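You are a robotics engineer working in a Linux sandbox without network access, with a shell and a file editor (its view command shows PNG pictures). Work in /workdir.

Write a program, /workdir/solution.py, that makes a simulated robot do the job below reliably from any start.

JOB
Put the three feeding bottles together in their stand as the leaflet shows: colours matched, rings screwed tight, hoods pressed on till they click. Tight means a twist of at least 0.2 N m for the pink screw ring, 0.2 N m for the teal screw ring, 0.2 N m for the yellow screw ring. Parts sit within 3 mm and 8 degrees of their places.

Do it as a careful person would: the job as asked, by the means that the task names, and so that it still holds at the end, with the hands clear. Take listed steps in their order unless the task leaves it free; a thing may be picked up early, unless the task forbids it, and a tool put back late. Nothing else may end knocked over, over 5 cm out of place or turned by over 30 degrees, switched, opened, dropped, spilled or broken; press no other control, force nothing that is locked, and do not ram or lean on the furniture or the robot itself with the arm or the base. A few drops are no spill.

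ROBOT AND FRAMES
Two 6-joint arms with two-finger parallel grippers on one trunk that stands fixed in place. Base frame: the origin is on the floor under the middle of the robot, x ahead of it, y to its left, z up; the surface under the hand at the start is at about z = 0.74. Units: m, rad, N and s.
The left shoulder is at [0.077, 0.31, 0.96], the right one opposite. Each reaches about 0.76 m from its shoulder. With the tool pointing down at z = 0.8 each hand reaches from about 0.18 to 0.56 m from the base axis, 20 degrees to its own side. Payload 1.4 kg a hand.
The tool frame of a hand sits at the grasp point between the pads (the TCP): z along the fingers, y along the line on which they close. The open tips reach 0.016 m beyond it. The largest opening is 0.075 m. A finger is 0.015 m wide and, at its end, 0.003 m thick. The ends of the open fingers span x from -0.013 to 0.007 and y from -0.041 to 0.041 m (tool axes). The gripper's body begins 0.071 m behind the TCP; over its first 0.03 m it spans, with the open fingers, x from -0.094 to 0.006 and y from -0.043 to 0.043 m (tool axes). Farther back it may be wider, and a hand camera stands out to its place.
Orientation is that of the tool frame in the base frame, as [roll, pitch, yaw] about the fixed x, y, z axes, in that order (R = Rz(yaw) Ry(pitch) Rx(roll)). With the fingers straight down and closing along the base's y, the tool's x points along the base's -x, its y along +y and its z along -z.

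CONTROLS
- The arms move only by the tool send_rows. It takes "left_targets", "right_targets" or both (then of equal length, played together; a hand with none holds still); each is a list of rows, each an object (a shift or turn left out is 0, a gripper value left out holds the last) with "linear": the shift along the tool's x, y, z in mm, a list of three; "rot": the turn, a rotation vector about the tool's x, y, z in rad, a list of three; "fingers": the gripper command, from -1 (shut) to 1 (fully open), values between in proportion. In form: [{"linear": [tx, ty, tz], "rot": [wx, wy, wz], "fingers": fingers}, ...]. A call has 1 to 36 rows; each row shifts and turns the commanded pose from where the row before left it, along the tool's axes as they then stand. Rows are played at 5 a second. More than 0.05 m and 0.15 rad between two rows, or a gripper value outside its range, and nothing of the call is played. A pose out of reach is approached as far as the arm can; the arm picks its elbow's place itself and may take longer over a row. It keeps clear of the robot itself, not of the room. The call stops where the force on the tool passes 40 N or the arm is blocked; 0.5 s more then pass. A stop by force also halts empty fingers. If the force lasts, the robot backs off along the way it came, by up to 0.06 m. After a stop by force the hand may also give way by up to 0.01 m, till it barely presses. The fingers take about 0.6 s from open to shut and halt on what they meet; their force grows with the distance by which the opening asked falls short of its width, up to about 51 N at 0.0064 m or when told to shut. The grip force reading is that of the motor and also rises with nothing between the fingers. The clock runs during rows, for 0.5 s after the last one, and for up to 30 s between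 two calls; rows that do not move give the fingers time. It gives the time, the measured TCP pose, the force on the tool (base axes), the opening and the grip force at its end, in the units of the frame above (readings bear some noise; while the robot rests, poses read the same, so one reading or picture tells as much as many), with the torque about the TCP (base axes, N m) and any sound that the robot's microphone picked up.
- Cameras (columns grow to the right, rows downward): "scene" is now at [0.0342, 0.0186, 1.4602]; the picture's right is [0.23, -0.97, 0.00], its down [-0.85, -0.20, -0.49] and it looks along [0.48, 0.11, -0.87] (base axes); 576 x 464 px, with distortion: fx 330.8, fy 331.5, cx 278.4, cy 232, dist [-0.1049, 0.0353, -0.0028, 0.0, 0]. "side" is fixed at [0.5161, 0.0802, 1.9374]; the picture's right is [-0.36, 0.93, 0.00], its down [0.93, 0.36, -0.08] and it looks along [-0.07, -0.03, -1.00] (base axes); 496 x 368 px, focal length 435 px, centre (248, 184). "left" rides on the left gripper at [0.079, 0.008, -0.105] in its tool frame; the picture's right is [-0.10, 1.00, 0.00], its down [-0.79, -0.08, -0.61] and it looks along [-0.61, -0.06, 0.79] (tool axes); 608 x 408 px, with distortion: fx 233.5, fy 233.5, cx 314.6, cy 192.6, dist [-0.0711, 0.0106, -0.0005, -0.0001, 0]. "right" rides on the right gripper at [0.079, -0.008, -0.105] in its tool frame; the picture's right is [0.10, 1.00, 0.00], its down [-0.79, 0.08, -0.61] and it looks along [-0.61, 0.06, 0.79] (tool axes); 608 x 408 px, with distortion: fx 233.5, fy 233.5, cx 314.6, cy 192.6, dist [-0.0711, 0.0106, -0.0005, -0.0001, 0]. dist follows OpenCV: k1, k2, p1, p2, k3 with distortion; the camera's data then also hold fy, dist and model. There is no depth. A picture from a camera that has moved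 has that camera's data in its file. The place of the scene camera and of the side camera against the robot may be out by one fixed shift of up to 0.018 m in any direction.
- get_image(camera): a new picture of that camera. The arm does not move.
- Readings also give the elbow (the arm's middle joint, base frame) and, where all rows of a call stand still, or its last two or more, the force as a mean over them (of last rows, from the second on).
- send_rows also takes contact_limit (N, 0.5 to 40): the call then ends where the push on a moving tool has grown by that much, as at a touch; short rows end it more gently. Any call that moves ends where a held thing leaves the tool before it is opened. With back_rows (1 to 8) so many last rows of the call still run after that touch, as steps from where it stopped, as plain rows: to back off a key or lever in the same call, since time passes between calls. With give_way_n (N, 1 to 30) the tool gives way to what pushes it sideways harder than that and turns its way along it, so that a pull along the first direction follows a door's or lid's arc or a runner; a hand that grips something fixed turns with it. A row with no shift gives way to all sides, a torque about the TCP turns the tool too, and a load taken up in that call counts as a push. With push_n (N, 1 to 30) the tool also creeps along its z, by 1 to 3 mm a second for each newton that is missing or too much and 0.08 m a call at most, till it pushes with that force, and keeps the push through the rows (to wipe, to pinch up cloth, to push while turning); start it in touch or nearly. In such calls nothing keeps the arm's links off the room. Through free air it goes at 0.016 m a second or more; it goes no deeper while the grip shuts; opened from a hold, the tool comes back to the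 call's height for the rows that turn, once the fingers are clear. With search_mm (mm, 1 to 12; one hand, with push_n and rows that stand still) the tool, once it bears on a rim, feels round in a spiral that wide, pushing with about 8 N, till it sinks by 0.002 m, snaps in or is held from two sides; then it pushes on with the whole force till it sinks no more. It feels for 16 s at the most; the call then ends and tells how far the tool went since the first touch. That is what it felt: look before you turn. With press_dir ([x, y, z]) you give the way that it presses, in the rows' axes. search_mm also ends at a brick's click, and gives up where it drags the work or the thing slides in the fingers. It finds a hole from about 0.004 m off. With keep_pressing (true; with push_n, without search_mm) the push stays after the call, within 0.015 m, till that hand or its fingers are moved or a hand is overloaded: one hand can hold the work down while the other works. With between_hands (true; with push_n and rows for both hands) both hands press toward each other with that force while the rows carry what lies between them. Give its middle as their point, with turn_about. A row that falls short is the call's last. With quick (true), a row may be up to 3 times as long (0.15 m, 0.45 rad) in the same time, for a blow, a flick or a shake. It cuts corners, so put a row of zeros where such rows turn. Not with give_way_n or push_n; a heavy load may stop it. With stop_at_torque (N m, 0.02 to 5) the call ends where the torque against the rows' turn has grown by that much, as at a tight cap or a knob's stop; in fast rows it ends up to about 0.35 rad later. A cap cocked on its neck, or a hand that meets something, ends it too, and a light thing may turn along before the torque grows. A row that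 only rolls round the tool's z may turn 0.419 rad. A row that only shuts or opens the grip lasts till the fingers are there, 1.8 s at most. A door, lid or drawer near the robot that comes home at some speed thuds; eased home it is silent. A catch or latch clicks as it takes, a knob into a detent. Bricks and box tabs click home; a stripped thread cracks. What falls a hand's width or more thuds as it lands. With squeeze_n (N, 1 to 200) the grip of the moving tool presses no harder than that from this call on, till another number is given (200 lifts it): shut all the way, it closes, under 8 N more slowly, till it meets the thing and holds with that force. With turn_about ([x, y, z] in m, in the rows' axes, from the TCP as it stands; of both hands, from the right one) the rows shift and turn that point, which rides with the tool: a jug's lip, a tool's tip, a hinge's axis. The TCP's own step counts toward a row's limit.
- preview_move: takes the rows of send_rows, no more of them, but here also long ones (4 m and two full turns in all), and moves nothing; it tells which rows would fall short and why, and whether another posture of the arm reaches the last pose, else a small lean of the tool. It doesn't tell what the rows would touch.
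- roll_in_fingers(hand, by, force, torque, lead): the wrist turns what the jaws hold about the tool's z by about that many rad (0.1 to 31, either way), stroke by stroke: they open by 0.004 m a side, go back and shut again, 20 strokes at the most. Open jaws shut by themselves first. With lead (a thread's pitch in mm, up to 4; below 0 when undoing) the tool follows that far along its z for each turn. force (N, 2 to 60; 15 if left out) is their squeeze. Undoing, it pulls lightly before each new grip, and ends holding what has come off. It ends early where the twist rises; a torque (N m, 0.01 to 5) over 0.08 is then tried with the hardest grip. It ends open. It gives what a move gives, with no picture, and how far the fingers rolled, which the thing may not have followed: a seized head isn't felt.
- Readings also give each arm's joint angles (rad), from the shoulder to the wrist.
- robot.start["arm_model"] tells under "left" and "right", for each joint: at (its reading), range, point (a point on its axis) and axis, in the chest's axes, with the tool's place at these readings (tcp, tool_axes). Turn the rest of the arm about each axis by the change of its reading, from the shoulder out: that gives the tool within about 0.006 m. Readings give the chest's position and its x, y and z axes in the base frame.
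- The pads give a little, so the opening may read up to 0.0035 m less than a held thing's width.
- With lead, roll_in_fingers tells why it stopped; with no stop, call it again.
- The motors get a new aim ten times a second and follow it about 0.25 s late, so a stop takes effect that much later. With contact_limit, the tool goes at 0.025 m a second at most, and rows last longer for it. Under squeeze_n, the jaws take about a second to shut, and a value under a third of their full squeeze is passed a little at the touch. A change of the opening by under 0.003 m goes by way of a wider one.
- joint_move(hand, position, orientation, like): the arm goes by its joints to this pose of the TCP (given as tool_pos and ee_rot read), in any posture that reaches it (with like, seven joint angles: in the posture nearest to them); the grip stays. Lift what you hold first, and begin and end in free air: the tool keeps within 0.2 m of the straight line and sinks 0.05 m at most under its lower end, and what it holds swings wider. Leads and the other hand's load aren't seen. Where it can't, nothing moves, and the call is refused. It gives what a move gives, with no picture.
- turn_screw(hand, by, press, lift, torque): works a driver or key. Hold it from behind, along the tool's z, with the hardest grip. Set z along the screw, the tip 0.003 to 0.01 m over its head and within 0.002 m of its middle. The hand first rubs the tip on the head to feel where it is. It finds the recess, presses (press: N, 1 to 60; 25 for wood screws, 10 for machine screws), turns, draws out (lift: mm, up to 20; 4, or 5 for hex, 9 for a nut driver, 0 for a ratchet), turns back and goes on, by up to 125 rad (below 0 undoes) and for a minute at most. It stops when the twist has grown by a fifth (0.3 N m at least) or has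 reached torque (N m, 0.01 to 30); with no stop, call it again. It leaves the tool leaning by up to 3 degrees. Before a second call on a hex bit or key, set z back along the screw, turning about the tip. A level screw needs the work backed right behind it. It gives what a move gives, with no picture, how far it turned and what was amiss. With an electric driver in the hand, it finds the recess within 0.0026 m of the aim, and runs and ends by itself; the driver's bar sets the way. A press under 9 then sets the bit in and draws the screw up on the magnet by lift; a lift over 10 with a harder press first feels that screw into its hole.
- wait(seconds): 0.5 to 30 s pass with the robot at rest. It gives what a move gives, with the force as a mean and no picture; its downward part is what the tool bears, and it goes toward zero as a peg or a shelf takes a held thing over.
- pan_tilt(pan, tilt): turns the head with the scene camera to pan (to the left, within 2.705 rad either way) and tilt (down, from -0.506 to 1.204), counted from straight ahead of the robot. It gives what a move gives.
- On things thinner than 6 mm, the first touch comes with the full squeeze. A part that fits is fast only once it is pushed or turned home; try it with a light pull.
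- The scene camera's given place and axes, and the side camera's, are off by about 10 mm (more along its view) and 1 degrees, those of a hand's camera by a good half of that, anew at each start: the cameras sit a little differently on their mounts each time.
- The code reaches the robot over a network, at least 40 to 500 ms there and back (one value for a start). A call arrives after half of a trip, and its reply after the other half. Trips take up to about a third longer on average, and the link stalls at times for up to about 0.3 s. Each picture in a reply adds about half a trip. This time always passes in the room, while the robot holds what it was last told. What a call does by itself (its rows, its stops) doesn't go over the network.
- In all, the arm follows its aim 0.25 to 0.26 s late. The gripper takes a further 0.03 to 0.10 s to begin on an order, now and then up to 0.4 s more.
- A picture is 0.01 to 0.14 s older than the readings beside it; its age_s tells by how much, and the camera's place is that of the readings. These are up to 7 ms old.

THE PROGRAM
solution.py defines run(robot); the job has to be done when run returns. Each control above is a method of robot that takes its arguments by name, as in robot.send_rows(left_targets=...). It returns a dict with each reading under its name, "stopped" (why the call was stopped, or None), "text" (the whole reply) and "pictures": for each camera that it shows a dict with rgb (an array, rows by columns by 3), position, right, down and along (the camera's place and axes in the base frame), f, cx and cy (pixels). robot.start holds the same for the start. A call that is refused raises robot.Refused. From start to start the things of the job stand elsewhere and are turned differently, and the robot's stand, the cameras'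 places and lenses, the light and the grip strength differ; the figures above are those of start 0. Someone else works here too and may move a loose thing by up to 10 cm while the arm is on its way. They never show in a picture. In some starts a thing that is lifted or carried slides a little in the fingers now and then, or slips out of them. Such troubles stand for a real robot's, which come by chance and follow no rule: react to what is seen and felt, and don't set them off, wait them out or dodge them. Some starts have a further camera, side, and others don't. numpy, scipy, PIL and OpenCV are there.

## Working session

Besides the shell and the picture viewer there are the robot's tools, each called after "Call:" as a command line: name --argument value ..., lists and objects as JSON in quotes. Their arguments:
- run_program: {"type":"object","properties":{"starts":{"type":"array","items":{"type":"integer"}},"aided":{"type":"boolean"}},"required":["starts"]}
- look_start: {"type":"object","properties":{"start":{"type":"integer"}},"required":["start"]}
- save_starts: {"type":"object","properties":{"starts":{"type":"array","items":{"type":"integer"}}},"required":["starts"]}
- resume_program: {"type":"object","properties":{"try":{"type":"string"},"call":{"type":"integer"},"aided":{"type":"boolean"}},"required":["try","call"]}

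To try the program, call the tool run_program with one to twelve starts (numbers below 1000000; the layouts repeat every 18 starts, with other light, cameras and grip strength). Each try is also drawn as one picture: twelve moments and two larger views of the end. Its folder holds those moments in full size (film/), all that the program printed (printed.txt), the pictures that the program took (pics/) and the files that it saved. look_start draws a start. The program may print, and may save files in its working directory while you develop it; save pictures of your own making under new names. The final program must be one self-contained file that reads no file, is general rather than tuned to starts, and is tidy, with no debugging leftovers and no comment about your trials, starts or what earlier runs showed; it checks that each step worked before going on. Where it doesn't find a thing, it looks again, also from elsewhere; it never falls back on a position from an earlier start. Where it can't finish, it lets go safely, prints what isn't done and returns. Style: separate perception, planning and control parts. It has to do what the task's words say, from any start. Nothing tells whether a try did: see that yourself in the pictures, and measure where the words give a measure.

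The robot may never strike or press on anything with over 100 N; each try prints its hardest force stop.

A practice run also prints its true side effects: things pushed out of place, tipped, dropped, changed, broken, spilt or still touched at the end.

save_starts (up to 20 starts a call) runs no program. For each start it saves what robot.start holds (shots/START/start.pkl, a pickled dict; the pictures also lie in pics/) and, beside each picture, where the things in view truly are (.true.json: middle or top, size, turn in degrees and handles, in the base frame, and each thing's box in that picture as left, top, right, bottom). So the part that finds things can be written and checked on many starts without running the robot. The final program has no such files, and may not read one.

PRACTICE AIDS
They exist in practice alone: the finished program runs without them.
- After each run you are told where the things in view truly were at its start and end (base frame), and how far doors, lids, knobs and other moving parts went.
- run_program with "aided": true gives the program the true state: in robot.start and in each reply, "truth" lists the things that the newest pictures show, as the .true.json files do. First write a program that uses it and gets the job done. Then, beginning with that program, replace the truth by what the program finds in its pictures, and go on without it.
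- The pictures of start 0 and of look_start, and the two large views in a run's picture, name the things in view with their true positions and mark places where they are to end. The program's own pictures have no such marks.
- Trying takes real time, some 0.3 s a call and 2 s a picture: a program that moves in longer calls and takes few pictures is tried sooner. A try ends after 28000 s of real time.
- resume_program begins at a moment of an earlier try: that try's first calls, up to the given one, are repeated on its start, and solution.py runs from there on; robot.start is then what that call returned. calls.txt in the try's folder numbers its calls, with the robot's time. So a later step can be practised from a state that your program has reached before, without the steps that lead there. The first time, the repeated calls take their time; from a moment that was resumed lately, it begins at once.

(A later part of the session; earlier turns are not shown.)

```bash
cd /workdir && wc -l src/*.py && cat src/a_base.py
```

```text
   312 src/a_base.py
   861 src/b_see.py
   463 src/c_plan.py
   161 src/d_control.py
   514 src/e_job.py
     4 src/z_debug.py
  2315 total
"""Put three feeding bottles together in their stand, in the order of the leaflet.

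Models      geometry, arm kinematics and the shapes of the robot and of the things
Perception  colour classes, outline fitting, and one Kalman filter over things, arms and cameras
Planning    a height map for collisions; grasps, views, relay spots and paths
Control     arm motion with friction compensation, pressing and gripping
Job         the steps of the leaflet, each one checked before the next

Lengths are in metres unless given with MM; poses are 4 x 4 matrices in the base frame.
"""
from collections import Counter, namedtuple
from copy import copy
from dataclasses import dataclass
from functools import cached_property, lru_cache
from itertools import permutations, product

import cv2
import numpy as np
from scipy import ndimage
from scipy.spatial.transform import Rotation

# ======================================================================================
# Models: geometry
# ======================================================================================

MM = 0.001
DEG = np.pi / 180
X, Y, Z = np.eye(3)
TABLE = 0.74
HANDS = ("left", "right")
COLOURS = ("pink", "teal", "yellow")
STEPS = ("bottle", "collar", "straw", "teat", "ring", "hood")

inv = np.linalg.inv


def norm(vectors):
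    return np.linalg.norm(vectors, axis=-1)


def shift(vectors):
    """Pose(s) that only translate."""
    vectors = np.asarray(vectors, float)
    out = np.zeros(vectors.shape[:-1] + (4, 4)) + np.eye(4)
    out[..., :3, 3] = vectors
    return out


def spin(axis, angles):
    """Pose(s) that only turn about a unit axis."""
    angles = np.asarray(angles, float)[..., None, None]
    x, y, z = axis
    cross = np.array([[0, -z, y, 0], [z, 0, -x, 0], [-y, x, 0, 0], [0, 0, 0, 0]])
    return np.eye(4) + np.sin(angles) * cross + (1 - np.cos(angles)) * (cross @ cross)


def small_move(delta):
    """The pose made of a shift and a rotation vector."""
    out = shift(delta[:3])
    out[:3, :3] = cv2.Rodrigues(np.array(delta[3:], float))[0]
    return out


def delta_of(pose):
    """The shift and the rotation vector of a pose."""
    return np.r_[pose[:3, 3], Rotation.from_matrix(pose[:3, :3]).as_rotvec()]


def about(point, motion):
    """The motion(s) carried out about a point instead of the origin."""
    return shift(point) @ motion @ shift(-point)


def carry(poses, points):
    """Points (n, 3) taken through one pose or through many."""
    return points @ np.swapaxes(poses[..., :3, :3], -1, -2) + poses[..., None, :3, 3]


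def adjoint(pose):
    """Takes a small move in the pose's own axes to the same move in the base frame."""
    out = np.zeros((6, 6))
    out[:3, :3] = out[3:, 3:] = pose[:3, :3]
    out[:3, 3:] = np.cross(pose[:3, 3], pose[:3, :3].T).T
    return out


def tilt_of(pose):
    return np.arccos(np.clip(pose[..., 2, 2], -1, 1))


def yaw_of(pose):
    return np.arctan2(pose[..., 1, 0], pose[..., 0, 0])


def wrap(angle, period=2 * np.pi):
    return (angle + period / 2) % period - period / 2


def ramp(value, low, high):
    return np.clip((value - low) / (high - low), 0, 1)


def resample(values, at, wanted):
    return np.stack([np.interp(wanted, at, column) for column in values.T], 1)


def combine(*choices):
    """All products that take one pose from each choice."""
    out = np.eye(4)[None]
    for choice in choices:
        out = (out[:, None] @ np.reshape(choice, (1, -1, 4, 4))).reshape(-1, 4, 4)
    return out


DOWN = spin(Y, np.pi)
PRESS = np.r_[-Z, 0, 0, 0]

# ======================================================================================
# Models: arm kinematics
# ======================================================================================

ARM_BASE = {"left": np.array([0.06, 0.3, 0.96]), "right": np.array([0.06, -0.3, 0.96])}
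LINKS = shift([[0, 0, 0], [0.02, 0, 0], [0, 0, 0.264], [0.245, 0, 0.06], [0.074, 0, 0], [0, 0, 0]])
JOINT_AXES = np.array([Z, Y, Y, Y, Z, X])
TOOL_LINK = shift([0.1663, 0, -0.044]) @ spin(Y, np.pi / 2)
STRAIGHT_ELBOW = -np.arctan2(0.245, 0.06)
JOINT_LOW = np.array([-2.5, -1.53, STRAIGHT_ELBOW + 0.1, -1.53, -1.53, -2.05])
JOINT_HIGH = np.array([2.5, 2.05, 1.48, 1.53, 1.53, 2.05])
COMPLIANCE = np.array([0.0135, 0.0135, 0.0135, 0.1085, 0.1085, 0.1085])
LINK_MASSES = np.array([0, 1.4, 1.0, 0.45, 0.4, 0.6])
MASS_CENTRES = np.array([[0, 0, 0], [0, 0, 0.132], [0.1225, 0, 0.03], [0.037, 0, 0], [0.02, 0, 0], [0.08, 0, -0.005]])


def link_frames(joints):
    """Frames of the six links and of the tool, (..., 7, 4, 4), from the arm's base."""
    frames, pose = [], np.eye(4)
    for i in range(6):
        pose = pose @ LINKS[i] @ spin(JOINT_AXES[i], joints[..., i])
        frames.append(pose)
    return np.stack(frames + [pose @ TOOL_LINK], axis=-3)


def solve_joints(tools):
    """Elbow-up joint angles for tool pose(s) given from the arm's base; NaN where too far."""
    hand = tools @ inv(TOOL_LINK)
    wrist = hand[..., :3, 3]
    swing = np.arctan2(wrist[..., 1], wrist[..., 0])
    axes = spin(Z, -swing) @ hand
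    pitch = np.arctan2(-axes[..., 2, 0], axes[..., 0, 0])
    out = np.hypot(wrist[..., 0], wrist[..., 1]) - 0.02 - 0.074 * np.cos(pitch)
    up = wrist[..., 2] + 0.074 * np.sin(pitch)
    upper, fore, span = 0.264, np.hypot(0.245, 0.06), np.hypot(out, up)
    with np.errstate(invalid="ignore"):
        shoulder = np.arctan2(out, up) - np.arccos((upper**2 + span**2 - fore**2) / (2 * upper * span))
        elbow = np.pi - np.arccos((upper**2 + fore**2 - span**2) / (2 * upper * fore)) + STRAIGHT_ELBOW
    return np.stack([swing, shoulder, elbow, pitch - shoulder - elbow, np.arcsin(np.clip(axes[..., 1, 0], -1, 1)),
                     np.arctan2(-axes[..., 1, 2], axes[..., 1, 1])], axis=-1)


def joint_lines(frames):
    """A point on each joint's axis, and the axes."""
    return frames[..., :6, :3, 3], (frames[..., :6, :3, :3] @ JOINT_AXES[..., None])[..., 0]


def yielding(joints, point, wrench):
    """How far the joints' commands have to lead for the tool to exert a force and a moment at a point (from the arm's base)."""
    origins, axes = joint_lines(link_frames(joints))
    motions = np.concatenate([np.cross(axes, point[..., None, :] - origins), axes], -1)
    return COMPLIANCE * (motions * wrench[..., None, :]).sum(-1)


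def gravity_torques(joints):
    frames = link_frames(joints)
    origins, axes = joint_lines(frames)
    centres = origins + (frames[:6, :3, :3] @ MASS_CENTRES[..., None])[..., 0]
    borne = np.triu(np.tile(LINK_MASSES, (6, 1)))
    moments = borne @ centres - borne.sum(1)[:, None] * origins
    return 9.81 * (moments[:, 0] * axes[:, 1] - moments[:, 1] * axes[:, 0])


# ======================================================================================
# Models: shapes, as lists of convex pieces (the builders take millimetres)
# ======================================================================================

# colour None is the thing's own; a flat piece lies under all else; only sharp pieces give outlines
Piece = namedtuple("Piece", "points colour flat sharp", defaults=(None, False, True))


class Shape:
    def __init__(self, pieces, centre=0.0):
        self.pieces = [piece._replace(points=(piece.points - centre * Z) * MM) for piece in pieces]
        self.points = np.concatenate([piece.points for piece in self.pieces])
        self.starts = np.cumsum([0] + [len(piece.points) for piece in self.pieces])
        self.radius = norm(self.points).max()


def revolve(profile, angles):
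    return np.array([(r * np.cos(a), r * np.sin(a), z) for r, z in profile for a in angles])


def solid(profile, at=(0, 0), **looks):
    return Piece(revolve(profile, np.arange(32) * np.pi / 16) + (*at, 0), **looks)


def hoop(profile):
    return [Piece(revolve(profile, (2 * i + np.arange(3)) * np.pi / 16)) for i in range(16)]


def block(xs, ys, zs, **looks):
    return Piece(np.array(list(product(xs, ys, zs)), float), **looks)


def rod(path, radius):
    """A round rod along a path of (x, z) points."""
    ball = radius * revolve([(np.cos(a), np.sin(a)) for a in np.arange(-2, 3) * 0.6], np.arange(10) * np.pi / 5)
    return [Piece(np.r_[ball + (a[0], 0, a[1]), ball + (b[0], 0, b[1])]) for a, b in zip(path, path[1:])]


def slab(length, width, heights, corner, **looks):
    core = [(x, y, 0) for x in np.linspace(-1, 1, 13) for y in np.linspace(-1, 1, 5) if max(abs(x), abs(y)) == 1]
    core = np.array(core) * (length / 2 - corner, width / 2 - corner, 0)
    post = revolve([(corner, z) for z in heights], np.arange(12) * np.pi / 6)
    return Piece((core[:, None] + post).reshape(-1, 3), flat=True, **looks)


def tray(length, width, fixtures):
    """A rimmed tray with round fixtures, each given as x, y, radius and height."""
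    x, y = length / 2, width / 2
    rims = [block((s * x, s * (x - 4)), (7 - y, y - 7), (0, 11.5), flat=True) for s in (-1, 1)]
    rims += [block((7 - x, x - 7), (s * y, s * (y - 4)), (0, 11.5), flat=True) for s in (-1, 1)]
    return [slab(length, width, (0, 4), 10)] + rims + [solid([(r, 4), (r, h)], at, sharp=False) for *at, r, h in fixtures]


WELLS = {"pink": (-125, 5), "teal": (0, 5), "yellow": (125, 5)}
LEAFLET_LEAN = spin(Y, 30 * DEG)
HANDLE = [(29, 51.7), (42.1, 51.5), (50, 43.3), (51.9, 27.5), (47.8, 13), (43.4, 5.2)]
SHAPES = {
    "bottle": Shape([solid([(26.4, 0.5), (27.6, 2.5), (27.4, 95.5), (24.6, 99.5), (21, 103)]),
                     solid([(21.3, 103), (21.3, 123.4)])], 62),
    "collar": Shape(hoop([(22.2, 48.1), (28.1, 48.1), (28.1, 54.8), (22.2, 54.8)])
                    + rod(HANDLE, 4) + rod([(-x, z) for x, z in HANDLE], 4), 28),
    "straw": Shape([solid([(3.4, z), (3.4, z + 20)]) for z in (0.7, 20, 40)]
                   + [solid([(7.2, 60), (15.8, 65), (18, 70)]), solid([(20.7, 70), (20.7, 72)]),
                      solid([(14, 72), (12.5, 81.7)])], 41),
    "teat": Shape([solid([(21.3, 0.4), (21.3, 2.5)]), solid([(17.3, 2.5), (17.8, 12), (14.8, 19), (7, 26)]),
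                   solid([(6.5, 26), (5.9, 34.5), (4.6, 38.4), (3.5, 39.5)])], 20),
    "ring": Shape(hoop([(23, 0.3), (28.3, 0.3), (28.3, 13.5), (24.7, 19.8), (17.6, 19.8), (17.6, 17.6)]), 10),
    "hood": Shape([solid([(27.1, 0), (27.2, 10), (26.1, 28.6)]),
                   solid([(26.1, 28.6), (20.8, 42.4), (12.8, 49.8), (0, 52)])], 26),
    "stand": Shape([slab(370.3, 85, [27.7], 12), slab(370, 85, (0, 27), 12, sharp=False)]
                   + [solid([(23, 17)], at, colour=colour, sharp=False) for colour, at in WELLS.items()]
                   + [solid([(7.2, 28)], (at[0] + side, -28.9), colour=colour)
                      for colour, at in WELLS.items() for side in (-36, 36)]),
    "tube tray": Shape(tray(319, 265, [(x, y, r, h) for y in (-88, 0, 88) for x, r, h in
                                       ((120, 17.3, 67), (41, 19, 9.5), (-38, 9, 9.5), (-117.5, 16, 9.5))])),
    "post tray": Shape(tray(299, 234, [(x, y, r, h) for x in (-92, 0, 92) for y, r, h in
                                       ((46.6, 25.5, 54), (46.6, 20, 64), (-70.4, 31, 12))])),
    "leaflet": Shape([Piece(carry(LEAFLET_LEAN, block((0, 1), (-211, 211), (z, z + 10)).points)) for z in range(0, 300, 10)]),
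}

# cross-sections of a finger: z, x of its back, x of its front, thickness
FINGER = [(16, -4.1, 5.9, 2.5), (12, -9.3, 5.9, 3.6), (-7.3, -23.2, 6.1, 6.5), (-24, -32.8, 6.3, 12.5),
          (-38, -43.1, 6.4, 18.6), (-46, -62, 6.5, 22), (-54, -94, 6.5, 23), (-62, -94, 6.5, 23)]
CAMERA_AT = np.array([79.0, 0, -105])


def finger_pieces(gap, sections):
    def section(side, z, back, front, thickness):
        return [(x, side * (gap / 2 + y), z) for x in (back, front) for y in (0, thickness)]
    return [Piece(np.array(section(side, *a) + section(side, *b)))
            for side in (-1, 1) for a, b in zip(sections, sections[1:])]


@lru_cache(None)
def gripper_shape(gap):
    """What a hand's camera sees of its gripper at an opening in millimetres."""
    body = finger_pieces(gap, FINGER[4:]) + [block((-20, 6), (-46, 46), (-68, -52)), block((-94, 6), (-46, 46), (-84, -68)),
                                             block((-74, -14), (-30, 30), (-135, -84))]
    return Shape(finger_pieces(gap + 0.5, FINGER[:5]) + [piece._replace(sharp=False) for piece in body])


# how a thing may rest on a level surface: tilt about its x axis, spread of that tilt (degrees) and of its height (mm)
UPRIGHT = (0, 0.4, 0.4)
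RESTS = {
    "bottle": [UPRIGHT, (90, 3, 3)],
    "collar": [(0, 4, 4), (60, 9, 4), (180, 5, 3)],
    "straw": [(78, 5, 3), (180, 3, 2)],
    "teat": [UPRIGHT, (114, 8, 3)],
    "ring": [UPRIGHT, (180, 2, 1)],
    "hood": [UPRIGHT, (95, 8, 3), (170, 10, 3)],
}
# height of each part's centre over the centre of its bottle, once in place
SEATS = {"collar": 17.3 * MM, "straw": 33 * MM, "teat": 84 * MM, "ring": 59 * MM, "hood": 90 * MM}
BOTTLE_IN_WELL = 68 * MM
RING_ON_THREAD = 65 * MM
HOOD_ON_RING = 95 * MM
THREAD_PITCH = 4 * MM
THREAD_TURN = 535 * DEG
TIGHT = 0.35

# heights over a part's resting place: clear of all, about to touch, as far as the fingers take it, and still good
Entry = namedtuple("Entry", "clear touch aim good")
ENTRIES = {kind: Entry(*np.array(heights) * MM) for kind, heights in {
    "bottle": (40, 29, -3, 5), "collar": (45, 27, 2, 14), "straw": (84, 30, 14, 24),
    "teat": (28, 15, 1, 8), "ring": (60, 17, -3, 4), "hood": (48, 6, -2, 3)}.items()}


def usual_rests(kind):
    return RESTS.get(kind, [UPRIGHT])[:2 if kind == "collar" else 1]
```

```bash
cd /workdir && sed -n 1,420p src/b_see.py
```

```text
# ======================================================================================
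# Perception: pictures
# ======================================================================================

BORDER = 30


@lru_cache(None)
def undistortion(width, height, fx, fy, cx, cy, distortion):
    lens = np.array([[fx, 0, cx], [0, fy, cy], [0, 0, 1]])
    ideal = np.array([[fx, 0, cx + BORDER], [0, fx, cy + BORDER], [0, 0, 1]])
    u, v = cv2.initUndistortRectifyMap(lens, np.array(distortion, float), None, ideal,
                                       (width + 2 * BORDER, height + 2 * BORDER), cv2.CV_32FC1)
    return u, v, (u >= 0) & (u <= width - 1) & (v >= 0) & (v <= height - 1)


def sample(image, pixels, order=cv2.INTER_LINEAR):
    return cv2.remap(image, pixels.astype(np.float32), None, order)


def pick_pixels(image, pixels):
    index = np.clip(np.round(pixels).astype(int), 0, np.array(image.shape[1::-1]) - 1)
    return image[index[..., 1], index[..., 0]]


def grow(mask, pixels):
    return cv2.dilate(mask.view(np.uint8), np.ones((2 * pixels + 1,) * 2, np.uint8)).view(bool)


def unblurred(strength, low, high):
    """Membership by the strength of a colour, without the fringe that bleeds out of a strong patch."""
    peak = cv2.dilate(strength, np.ones((7, 7), np.uint8))
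    return ramp(strength, low, high) * ramp(strength / np.maximum(peak, low), 0.3, 0.55)


class Picture:
    """An undistorted picture with a map from 0 to 1 for each colour class."""

    def __init__(self, data, camera):
        self.camera = camera
        self.focal = data["f"]
        self.centre = np.array([data["cx"], data["cy"]]) + BORDER
        rgb = np.asarray(data["rgb"], np.uint8)
        u, v, self.valid = undistortion(rgb.shape[1], rgb.shape[0], data["f"], data.get("fy", data["f"]),
                                        data["cx"], data["cy"], tuple(data.get("dist", [0] * 5)))
        self.rgb = cv2.remap(rgb, u, v, cv2.INTER_CUBIC, borderMode=cv2.BORDER_REPLICATE)
        self.size = np.array(self.valid.shape[::-1])
        smooth = cv2.GaussianBlur(self.rgb.astype(np.float32), (0, 0), 0.7)
        self.lab = cv2.cvtColor(smooth / 255, cv2.COLOR_RGB2Lab) * np.float32([0.7, 1, 1])
        self.classes = self._classify(*cv2.split(cv2.log(smooth + 6)))

    def _classify(self, red, green, blue):
        """Colours are judged against the wood of the table, which takes out cast and exposure."""
        a, b = red - green, green - blue
        spots = np.stack(np.meshgrid(np.arange(0.3, 0.9, 0.015), np.arange(-0.4, 0.7, 0.015), [TABLE]), -1)
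        pixels = self.project(spots.reshape(-1, 3))
        found = np.stack([pick_pixels(channel, pixels) for channel in (a, b, green)], 1)
        wood = (pick_pixels(self.valid, pixels) & (abs(found[:, 0] - 0.19) < 0.13) & (found[:, 2] > 4.5)
                & (abs(found[:, 0] + found[:, 1] - 0.52) < 0.22))
        if self.camera.picture is not None:
            wood &= abs(found[:, 1] - self.camera.wood[1]) < 0.07
        if wood.sum() > 150:
            self.camera.wood = np.median(found[wood], 0).tolist()
        wood_a, wood_b, wood_light = self.camera.wood
        a, b, light = a - wood_a + 0.165, b - wood_b + 0.28, green - wood_light
        off_wood = b - 1.7 * a
        tone = a + b + 0.45 * light
        plain = ramp(abs(off_wood), 0.2, 0.1)
        cool = ramp(0.35 * a - b - 0.24 * light, -0.045, 0.0)
        return {
            "pink": unblurred(-off_wood, 0.1, 0.25),
            "teal": unblurred(off_wood, 0.1, 0.22) * ramp(a, 0.03, -0.05) * (1 - cool),
            "yellow": unblurred(off_wood - 0.3 * np.maximum(a - 0.2, 0), 0.04, 0.14) * ramp(a, -0.01, 0.04),
            "blue": ramp(a + 0.3 * b + 0.13 * light, 0.0, -0.08) * ramp(off_wood, 0.02, 0.08) * cool,
            "white": plain * ramp(tone, 0.0, 0.08) * ramp(tone, 0.33, 0.23) * ramp(light, -0.65, -0.35),
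            "grey": plain * ramp(tone, 0.16, 0.02),
            "dark": (ramp(green - float(np.median(green[:260:8, ::8])), -0.17, -0.43)
                     * ramp(cv2.dilate(cv2.blur(green, (5, 5)), np.ones((31, 31), np.uint8)) - green, 0.1, 0.25)),
            "wood": plain * ramp(tone, 0.31, 0.38) * ramp(a + b, 0.75, 0.65) * ramp(light, -0.6, -0.45),
        }

    def project(self, points):
        return self.to_pixels(carry(inv(self.camera.pose), points))

    def to_pixels(self, seen):
        return self.centre + self.focal * seen[..., :2] / np.maximum(seen[..., 2:], 0.005)

    def on_level(self, pixel, height):
        """Where the ray through a pixel comes down to a height; None if it does not."""
        eye = self.camera.pose
        ray = eye[:3, :3] @ np.r_[(pixel - self.centre) / self.focal, 1]
        return eye[:3, 3] + ray * (height - eye[2, 3]) / ray[2] if ray[2] < -0.15 * norm(ray) else None


Patch = namedtuple("Patch", "depth colour sharp pixels points")


def sketch(picture, shape, colour, seen_pose):
    """The convex patches that a shape covers in a picture, for a pose given from the camera."""
    seen = carry(seen_pose, shape.points)
    pixels, depths = picture.to_pixels(seen).astype(np.float32), norm(seen)
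    means = np.add.reduceat(seen, shape.starts[:-1]) / np.diff(shape.starts)[:, None]
    patches = []
    for piece, start, end, depth in zip(shape.pieces, shape.starts, shape.starts[1:], norm(means)):
        ahead = start + np.flatnonzero(seen[start:end, 2] > 0.015)
        if len(ahead) > 2:
            hull = ahead[cv2.convexHull(pixels[ahead], returnPoints=False)[:, 0]]
            patches.append(Patch(float(depths.max() if piece.flat else depth), piece.colour or colour, piece.sharp,
                                 pixels[hull], shape.points[hull]))
    return patches


class Window:
    """A rectangle of a picture in which patches are painted from far to near."""

    def __init__(self, picture, patches, margin):
        pixels = np.concatenate([patch.pixels for patch in patches])
        self.low = np.clip(pixels.min(0).astype(int), 0, picture.size - 1) - margin
        self.high = np.clip(pixels.max(0).astype(int), 0, picture.size - 1) + margin + 2

    def cut(self, image):
        out = np.zeros((self.high - self.low)[::-1], image.dtype)
        (left, top), (right, bottom) = np.maximum(self.low, 0), np.minimum(self.high, image.shape[::-1])
        out[top - self.low[1]:bottom - self.low[1], left - self.low[0]:right - self.low[0]] = image[top:bottom, left:right]
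        return out

    def depth(self, patches):
        out = np.full((self.high - self.low)[::-1], np.inf, np.float32)
        for patch in sorted(patches, key=lambda patch: -patch.depth):
            cv2.fillConvexPoly(out, ((patch.pixels - self.low) * 16).astype(np.int32), patch.depth, shift=4)
        return out

    def mask(self, patches):
        return np.isfinite(self.depth(patches))


# ======================================================================================
# Perception: one Kalman filter over a tree of uncertain poses
# ======================================================================================

class Filter:
    def __init__(self):
        self.nodes = []
        self.covariance = np.zeros((0, 0))

    def add(self, node, size):
        self.nodes.append(node)
        self.covariance = np.pad(self.covariance, (0, size))
        return slice(len(self.covariance) - size, len(self.covariance))

    def update(self, jacobian, information, pull):
        """Take in a measurement of jacobian @ error, given in information form."""
        cross = self.covariance @ jacobian.T
        gain = cross @ inv(np.eye(len(pull)) + information @ jacobian @ cross)
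        covariance = self.covariance - gain @ information @ cross.T
        self.covariance = (covariance + covariance.T) / 2
        correction = gain @ pull
        for node in self.nodes:
            node.nudge(correction[node.slot])


class Node:
    """A pose relative to a parent; its error is a small move in its own axes."""

    def __init__(self, belief, size=6):
        self.belief = belief
        self.slot = belief.add(self, size)
        self.parent = None
        self.local = np.eye(4)

    @property
    def pose(self):
        return self.local if self.parent is None else self.parent.pose @ self.local

    @property
    def position(self):
        return self.pose[:3, 3]

    def place(self, parent, local, *spreads):
        """Start afresh at a pose."""
        self.parent, self.local = parent, local
        self.belief.covariance[self.slot] = self.belief.covariance[:, self.slot] = 0
        self.loosen(self.spread(*spreads))

    def spread(self, mm, degrees, pivot=None):
        """A covariance from spreads along and about the parent's axes; turns are about the origin or a pivot."""
        axes = adjoint(inv(self.local) @ shift(self.local[:3, 3] if pivot is None else pivot))
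        return axes @ np.diag(np.r_[np.ones(3) * mm * MM, np.ones(3) * degrees * DEG] ** 2) @ axes.T

    def loosen(self, covariance):
        self.belief.covariance[self.slot, self.slot] += covariance

    def change_axes(self, change):
        """Move the pose by a known change in its own axes."""
        carried, covariance = adjoint(inv(change)), self.belief.covariance
        covariance[self.slot] = carried @ covariance[self.slot]
        covariance[:, self.slot] = covariance[:, self.slot] @ carried.T
        self.local = self.local @ change

    def nudge(self, delta):
        self.local = self.local @ small_move(delta)

    def own_motion(self):
        return adjoint(self.pose)

    def motion(self):
        """How the errors of the whole filter move this pose in the base frame."""
        out = np.zeros((6, len(self.belief.covariance))) if self.parent is None else self.parent.motion()
        out[:, self.slot] = self.own_motion()
        return out


class Camera(Node):
    def __init__(self, belief):
        super().__init__(belief)
        self.wood = (0.165, 0.28, 5.1)
        self.picture = None


class Tool(Node):
    """Where a hand truly is: the joint readings plus offsets, sag and an error that drifts with posture."""

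    OFFSET_SPREAD = np.array([12, 12, 15, 30, 35, 25]) * 1e-3
    DRIFT_SPREAD = np.array([1.5, 1.5, 2, 3, 3, 3]) * 1e-3
    SAG = np.array([0, 0.8, 0, 8.5, 13, 0]) * 1e-3
    BACKLASH = np.array([2.8, 0.9, 0.3, 0.3, 1.1, 0.8]) * 1e-3

    def __init__(self, belief, hand):
        super().__init__(belief, 12)
        self.parent = Node(belief)
        self.parent.place(None, shift(ARM_BASE[hand]) @ spin(Y, -DEG), 4, (0.4, 0.5, 0))
        self.loosen(np.diag(np.r_[self.OFFSET_SPREAD, self.DRIFT_SPREAD] ** 2))
        self.offset, self.drift, self.reading, self.bend, self.side = np.zeros((5, 6))

    @property
    def joints(self):
        return self.reading + self.bend + self.offset + self.drift

    def follow(self, reading):
        """Take a new joint reading; the drifting error fades with the way gone."""
        step = reading - self.reading
        kept = np.exp(-norm(step) / 1.5)
        drift = slice(self.slot.start + 6, self.slot.stop)
        self.belief.covariance[drift] *= kept
        self.belief.covariance[:, drift] *= kept
        self.belief.covariance[drift, drift] += (1 - kept**2) * np.diag(self.DRIFT_SPREAD**2)
        self.side = np.clip(self.side + step / 0.004, -1, 1)
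        self.reading, self.drift = reading, self.drift * kept
        self.bend = self.SAG * gravity_torques(reading) - self.BACKLASH * self.side
        self.nudge(np.zeros(12))

    def reading_for(self, joints, side=0):
        plain = joints - self.offset - self.drift
        return plain - self.SAG * gravity_torques(plain) + self.BACKLASH * side

    def solve(self, tools):
        return solve_joints(inv(self.parent.pose) @ tools)

    def frames(self, joints):
        return self.parent.pose @ link_frames(joints)

    def nudge(self, delta):
        self.offset, self.drift = self.offset + delta[:6], self.drift + delta[6:]
        self.local = link_frames(self.joints)[-1]

    def own_motion(self):
        origins, axes = joint_lines(self.frames(self.joints))
        return np.tile(np.c_[np.cross(origins, axes), axes].T, 2)


class Thing(Node):
    def __init__(self, belief, kind, colour):
        super().__init__(belief)
        self.kind, self.colour, self.shape = kind, colour, SHAPES.get(kind)
        self.known = self.may_have_fallen = False
        self.misses = self.times_seen = 0
        self.sightings, self.tried_grasps = [], []

    def __str__(self):
        return f"{self.colour} {self.kind}"

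    def spread(self, *spreads):
        """A round part's turn about its own axis cannot be seen and is left alone."""
        free = np.r_[np.ones(5), self.kind == "collar" or self.kind not in STEPS]
        return super().spread(*spreads) * np.outer(free, free)

    def place(self, parent, local, *spreads):
        super().place(parent, local, *spreads)
        self.known, self.misses, self.sightings = True, 0, []

    @property
    def lost(self):
        return self.misses > 0 or self.times_seen < 2

    @property
    def leeway(self):
        """How far from its last place the thing may turn up."""
        return np.inf if self.misses > 3 or self.times_seen < 2 else max(0.13 * self.lost, 2 * self.shape.radius)

    def lose(self):
        """The thing has fallen, and may be anywhere."""
        self.place(None, self.pose, 0, 0)
        self.known, self.may_have_fallen, self.times_seen = False, True, 0

    def rides_on(self, other):
        return self.parent is other or isinstance(self.parent, Thing) and self.parent.rides_on(other)


# ======================================================================================
# Perception: fitting one thing to one picture
# ======================================================================================

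def best_shift(picture, own, others, reach, spread=np.inf):
    """Slide patches over the colour classes: the best shift, the pixels explained, and their share."""
    window = Window(picture, own, reach + 3)
    own_depth, other_depth = window.depth(own), window.depth(others)
    inside = np.isfinite(own_depth)
    open_view = window.cut(picture.valid) & (other_depth > np.median([patch.depth for patch in own]))
    core = (slice(reach, -reach),) * 2
    score = 0
    for colour in sorted({patch.colour for patch in own}):
        taken = grow(window.mask([patch for patch in others if patch.colour == colour]), 1)
        evidence = (2 * window.cut(picture.classes[colour]) - 1) * (open_view & ~taken)
        template = inside & (window.depth([patch for patch in own if patch.colour == colour]) == own_depth)
        score = score + cv2.matchTemplate(evidence, template[core].astype(np.float32), cv2.TM_CCORR)
        if colour == own[0].colour:
            band = grow(inside, 3) & ~grow(inside, 1)
            score -= cv2.matchTemplate(np.maximum(evidence, 0), band[core].astype(np.float32), cv2.TM_CCORR)
    area = max(inside[core].sum(), 1)
    steps = np.arange(-reach, reach + 1)
    row, column = np.unravel_index(np.argmax(score - 0.01 * area * (steps**2 + steps[:, None] ** 2) / spread**2),
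                                   score.shape)
    return np.array([steps[column], steps[row]], float), score[row, column], score[row, column] / area


class Fit:
    """The small move of a thing that lays its outline on the colour edges of a picture."""

    EDGE_NOISE = 1.2
    MODEL_ERROR = np.r_[[0.25 * MM] * 3, [0.1 * DEG] * 3]
    ROUGHNESS = {"tube tray": 6, "post tray": 6}
    # clear plastic mirrors its surroundings near its outline and loses its colour there
    FRINGE = {"bottle": 8 * MM, "hood": 3 * MM}

    def __init__(self, picture, thing, others, prior, roam=False):
        self.picture, self.thing, self.others = picture, thing, others
        self.prior = prior + 1e-12 * np.eye(6)
        self.start = inv(picture.camera.pose) @ thing.pose
        self.delta, self.pull, self.information = np.zeros(6), np.zeros(6), np.zeros((6, 6))
        self.support = self.surprise = self.fill = 0.0
        self.fringe = int(self.FRINGE.get(thing.kind, 0) * picture.focal / norm(self.start[:3, 3]))
        # away from the table a teat looks like the walls and the paper behind it, so any edge has to do
        self.any_edge = thing.kind == "teat" and thing.position[2] > TABLE + 0.03
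        self.in_view = self._share_in_view()
        if self.in_view > (0.3 if thing.kind in STEPS and not isinstance(thing.parent, Thing) else 0.12):
            self._refine(self._roam() if roam else self._slide())

    @property
    def good(self):
        faint = self.thing.colour == "yellow" and self.thing.kind in ("bottle", "hood")
        support, fill = (0.66, 0.2) if self.any_edge else (0.38, 0.35) if faint else (0.55, 0.45)
        return self.support > support and self.fill > fill and self.surprise < 25

    def beats(self, rival):
        return self.good and (rival is None or not rival.good or self.support > rival.support + 0.12)

    def _sketch(self):
        return sketch(self.picture, self.thing.shape, self.thing.colour, self.start @ small_move(self.delta))

    def _share_in_view(self):
        points = self.thing.shape.points
        seen = carry(self.start, points[:: 1 + len(points) // 150])
        pixels = self.picture.to_pixels(seen)
        shown = pick_pixels(self.picture.valid, pixels) & (seen[:, 2] > 0.02)
        shown &= ((pixels > 0) & (pixels < self.picture.size)).all(1)
        own = self._sketch() if shown.any() else []
        if not own:
            return 0.0
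        window = Window(self.picture, own, 2)
        return np.mean(shown & (pick_pixels(window.depth(self.others), pixels - window.low) > norm(seen)))

    def _pixel_jacobian(self, points, directions):
        """How a small move of the thing carries its points along directions in the picture."""
        pose = self.start @ small_move(self.delta)
        seen = carry(pose, points)
        push = np.c_[directions, -(directions * seen[:, :2]).sum(1) / seen[:, 2]] * self.picture.focal / seen[:, 2:]
        return np.c_[push @ self.start[:3, :3], np.cross(points, push @ pose[:3, :3])]

    def _slide(self):
        """Take out the bulk of the error by a shift in the picture; gives the covariance that is left."""
        own = self._sketch()
        points, pixels = (np.concatenate(part) for part in zip(*[(patch.points, patch.pixels) for patch in own]))
        shown = ((pixels > 0) & (pixels < self.picture.size)).all(1)
        if not shown.any():
            return self.prior
        jacobian = self._pixel_jacobian(np.tile(points[shown].mean(0), (2, 1)), np.eye(2))
        scatter = jacobian @ self.prior @ jacobian.T
        spread = np.sqrt(scatter.diagonal().max())
        if spread < 1.5:
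            return self.prior
        moved = best_shift(self.picture, own, self.others, int(min(3 * spread, 50)), spread)[0]
        gain = self.prior @ jacobian.T @ inv(scatter + 2 * np.eye(2))
        self.delta = gain @ moved
        return self.prior - gain @ jacobian @ self.prior

    def _roam(self):
        """Try many poses at once and narrow in on those whose outline runs along edges; gives the covariance left."""
        picture, covariance, random = self.picture, self.prior, np.random.default_rng(0)
        shown = picture.valid.astype(np.float32)
        for patch in self.others:
            if patch.depth < norm(self.start[:3, 3]) or patch.colour == "dark":
                cv2.fillConvexPoly(shown, patch.pixels.astype(np.int32), 0)
        for width in (7, 5, 4, 3, 2, 2):
            for colour, *outline in self._outline():
                points, _, normals = (values[:: 1 + len(values) // 100] for values in outline)
                deltas = random.multivariate_normal(self.delta, covariance, 1000)
                moved = points @ Rotation.from_rotvec(-deltas[:, 3:]).as_matrix() + deltas[:, None, :3]
                pixels = picture.to_pixels(carry(self.start, moved))
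                inside, outside = pixels - width * normals, pixels + width * normals
                contrast = ramp(norm(sample(picture.lab, inside) - sample(picture.lab, outside)), 2, 10)
```

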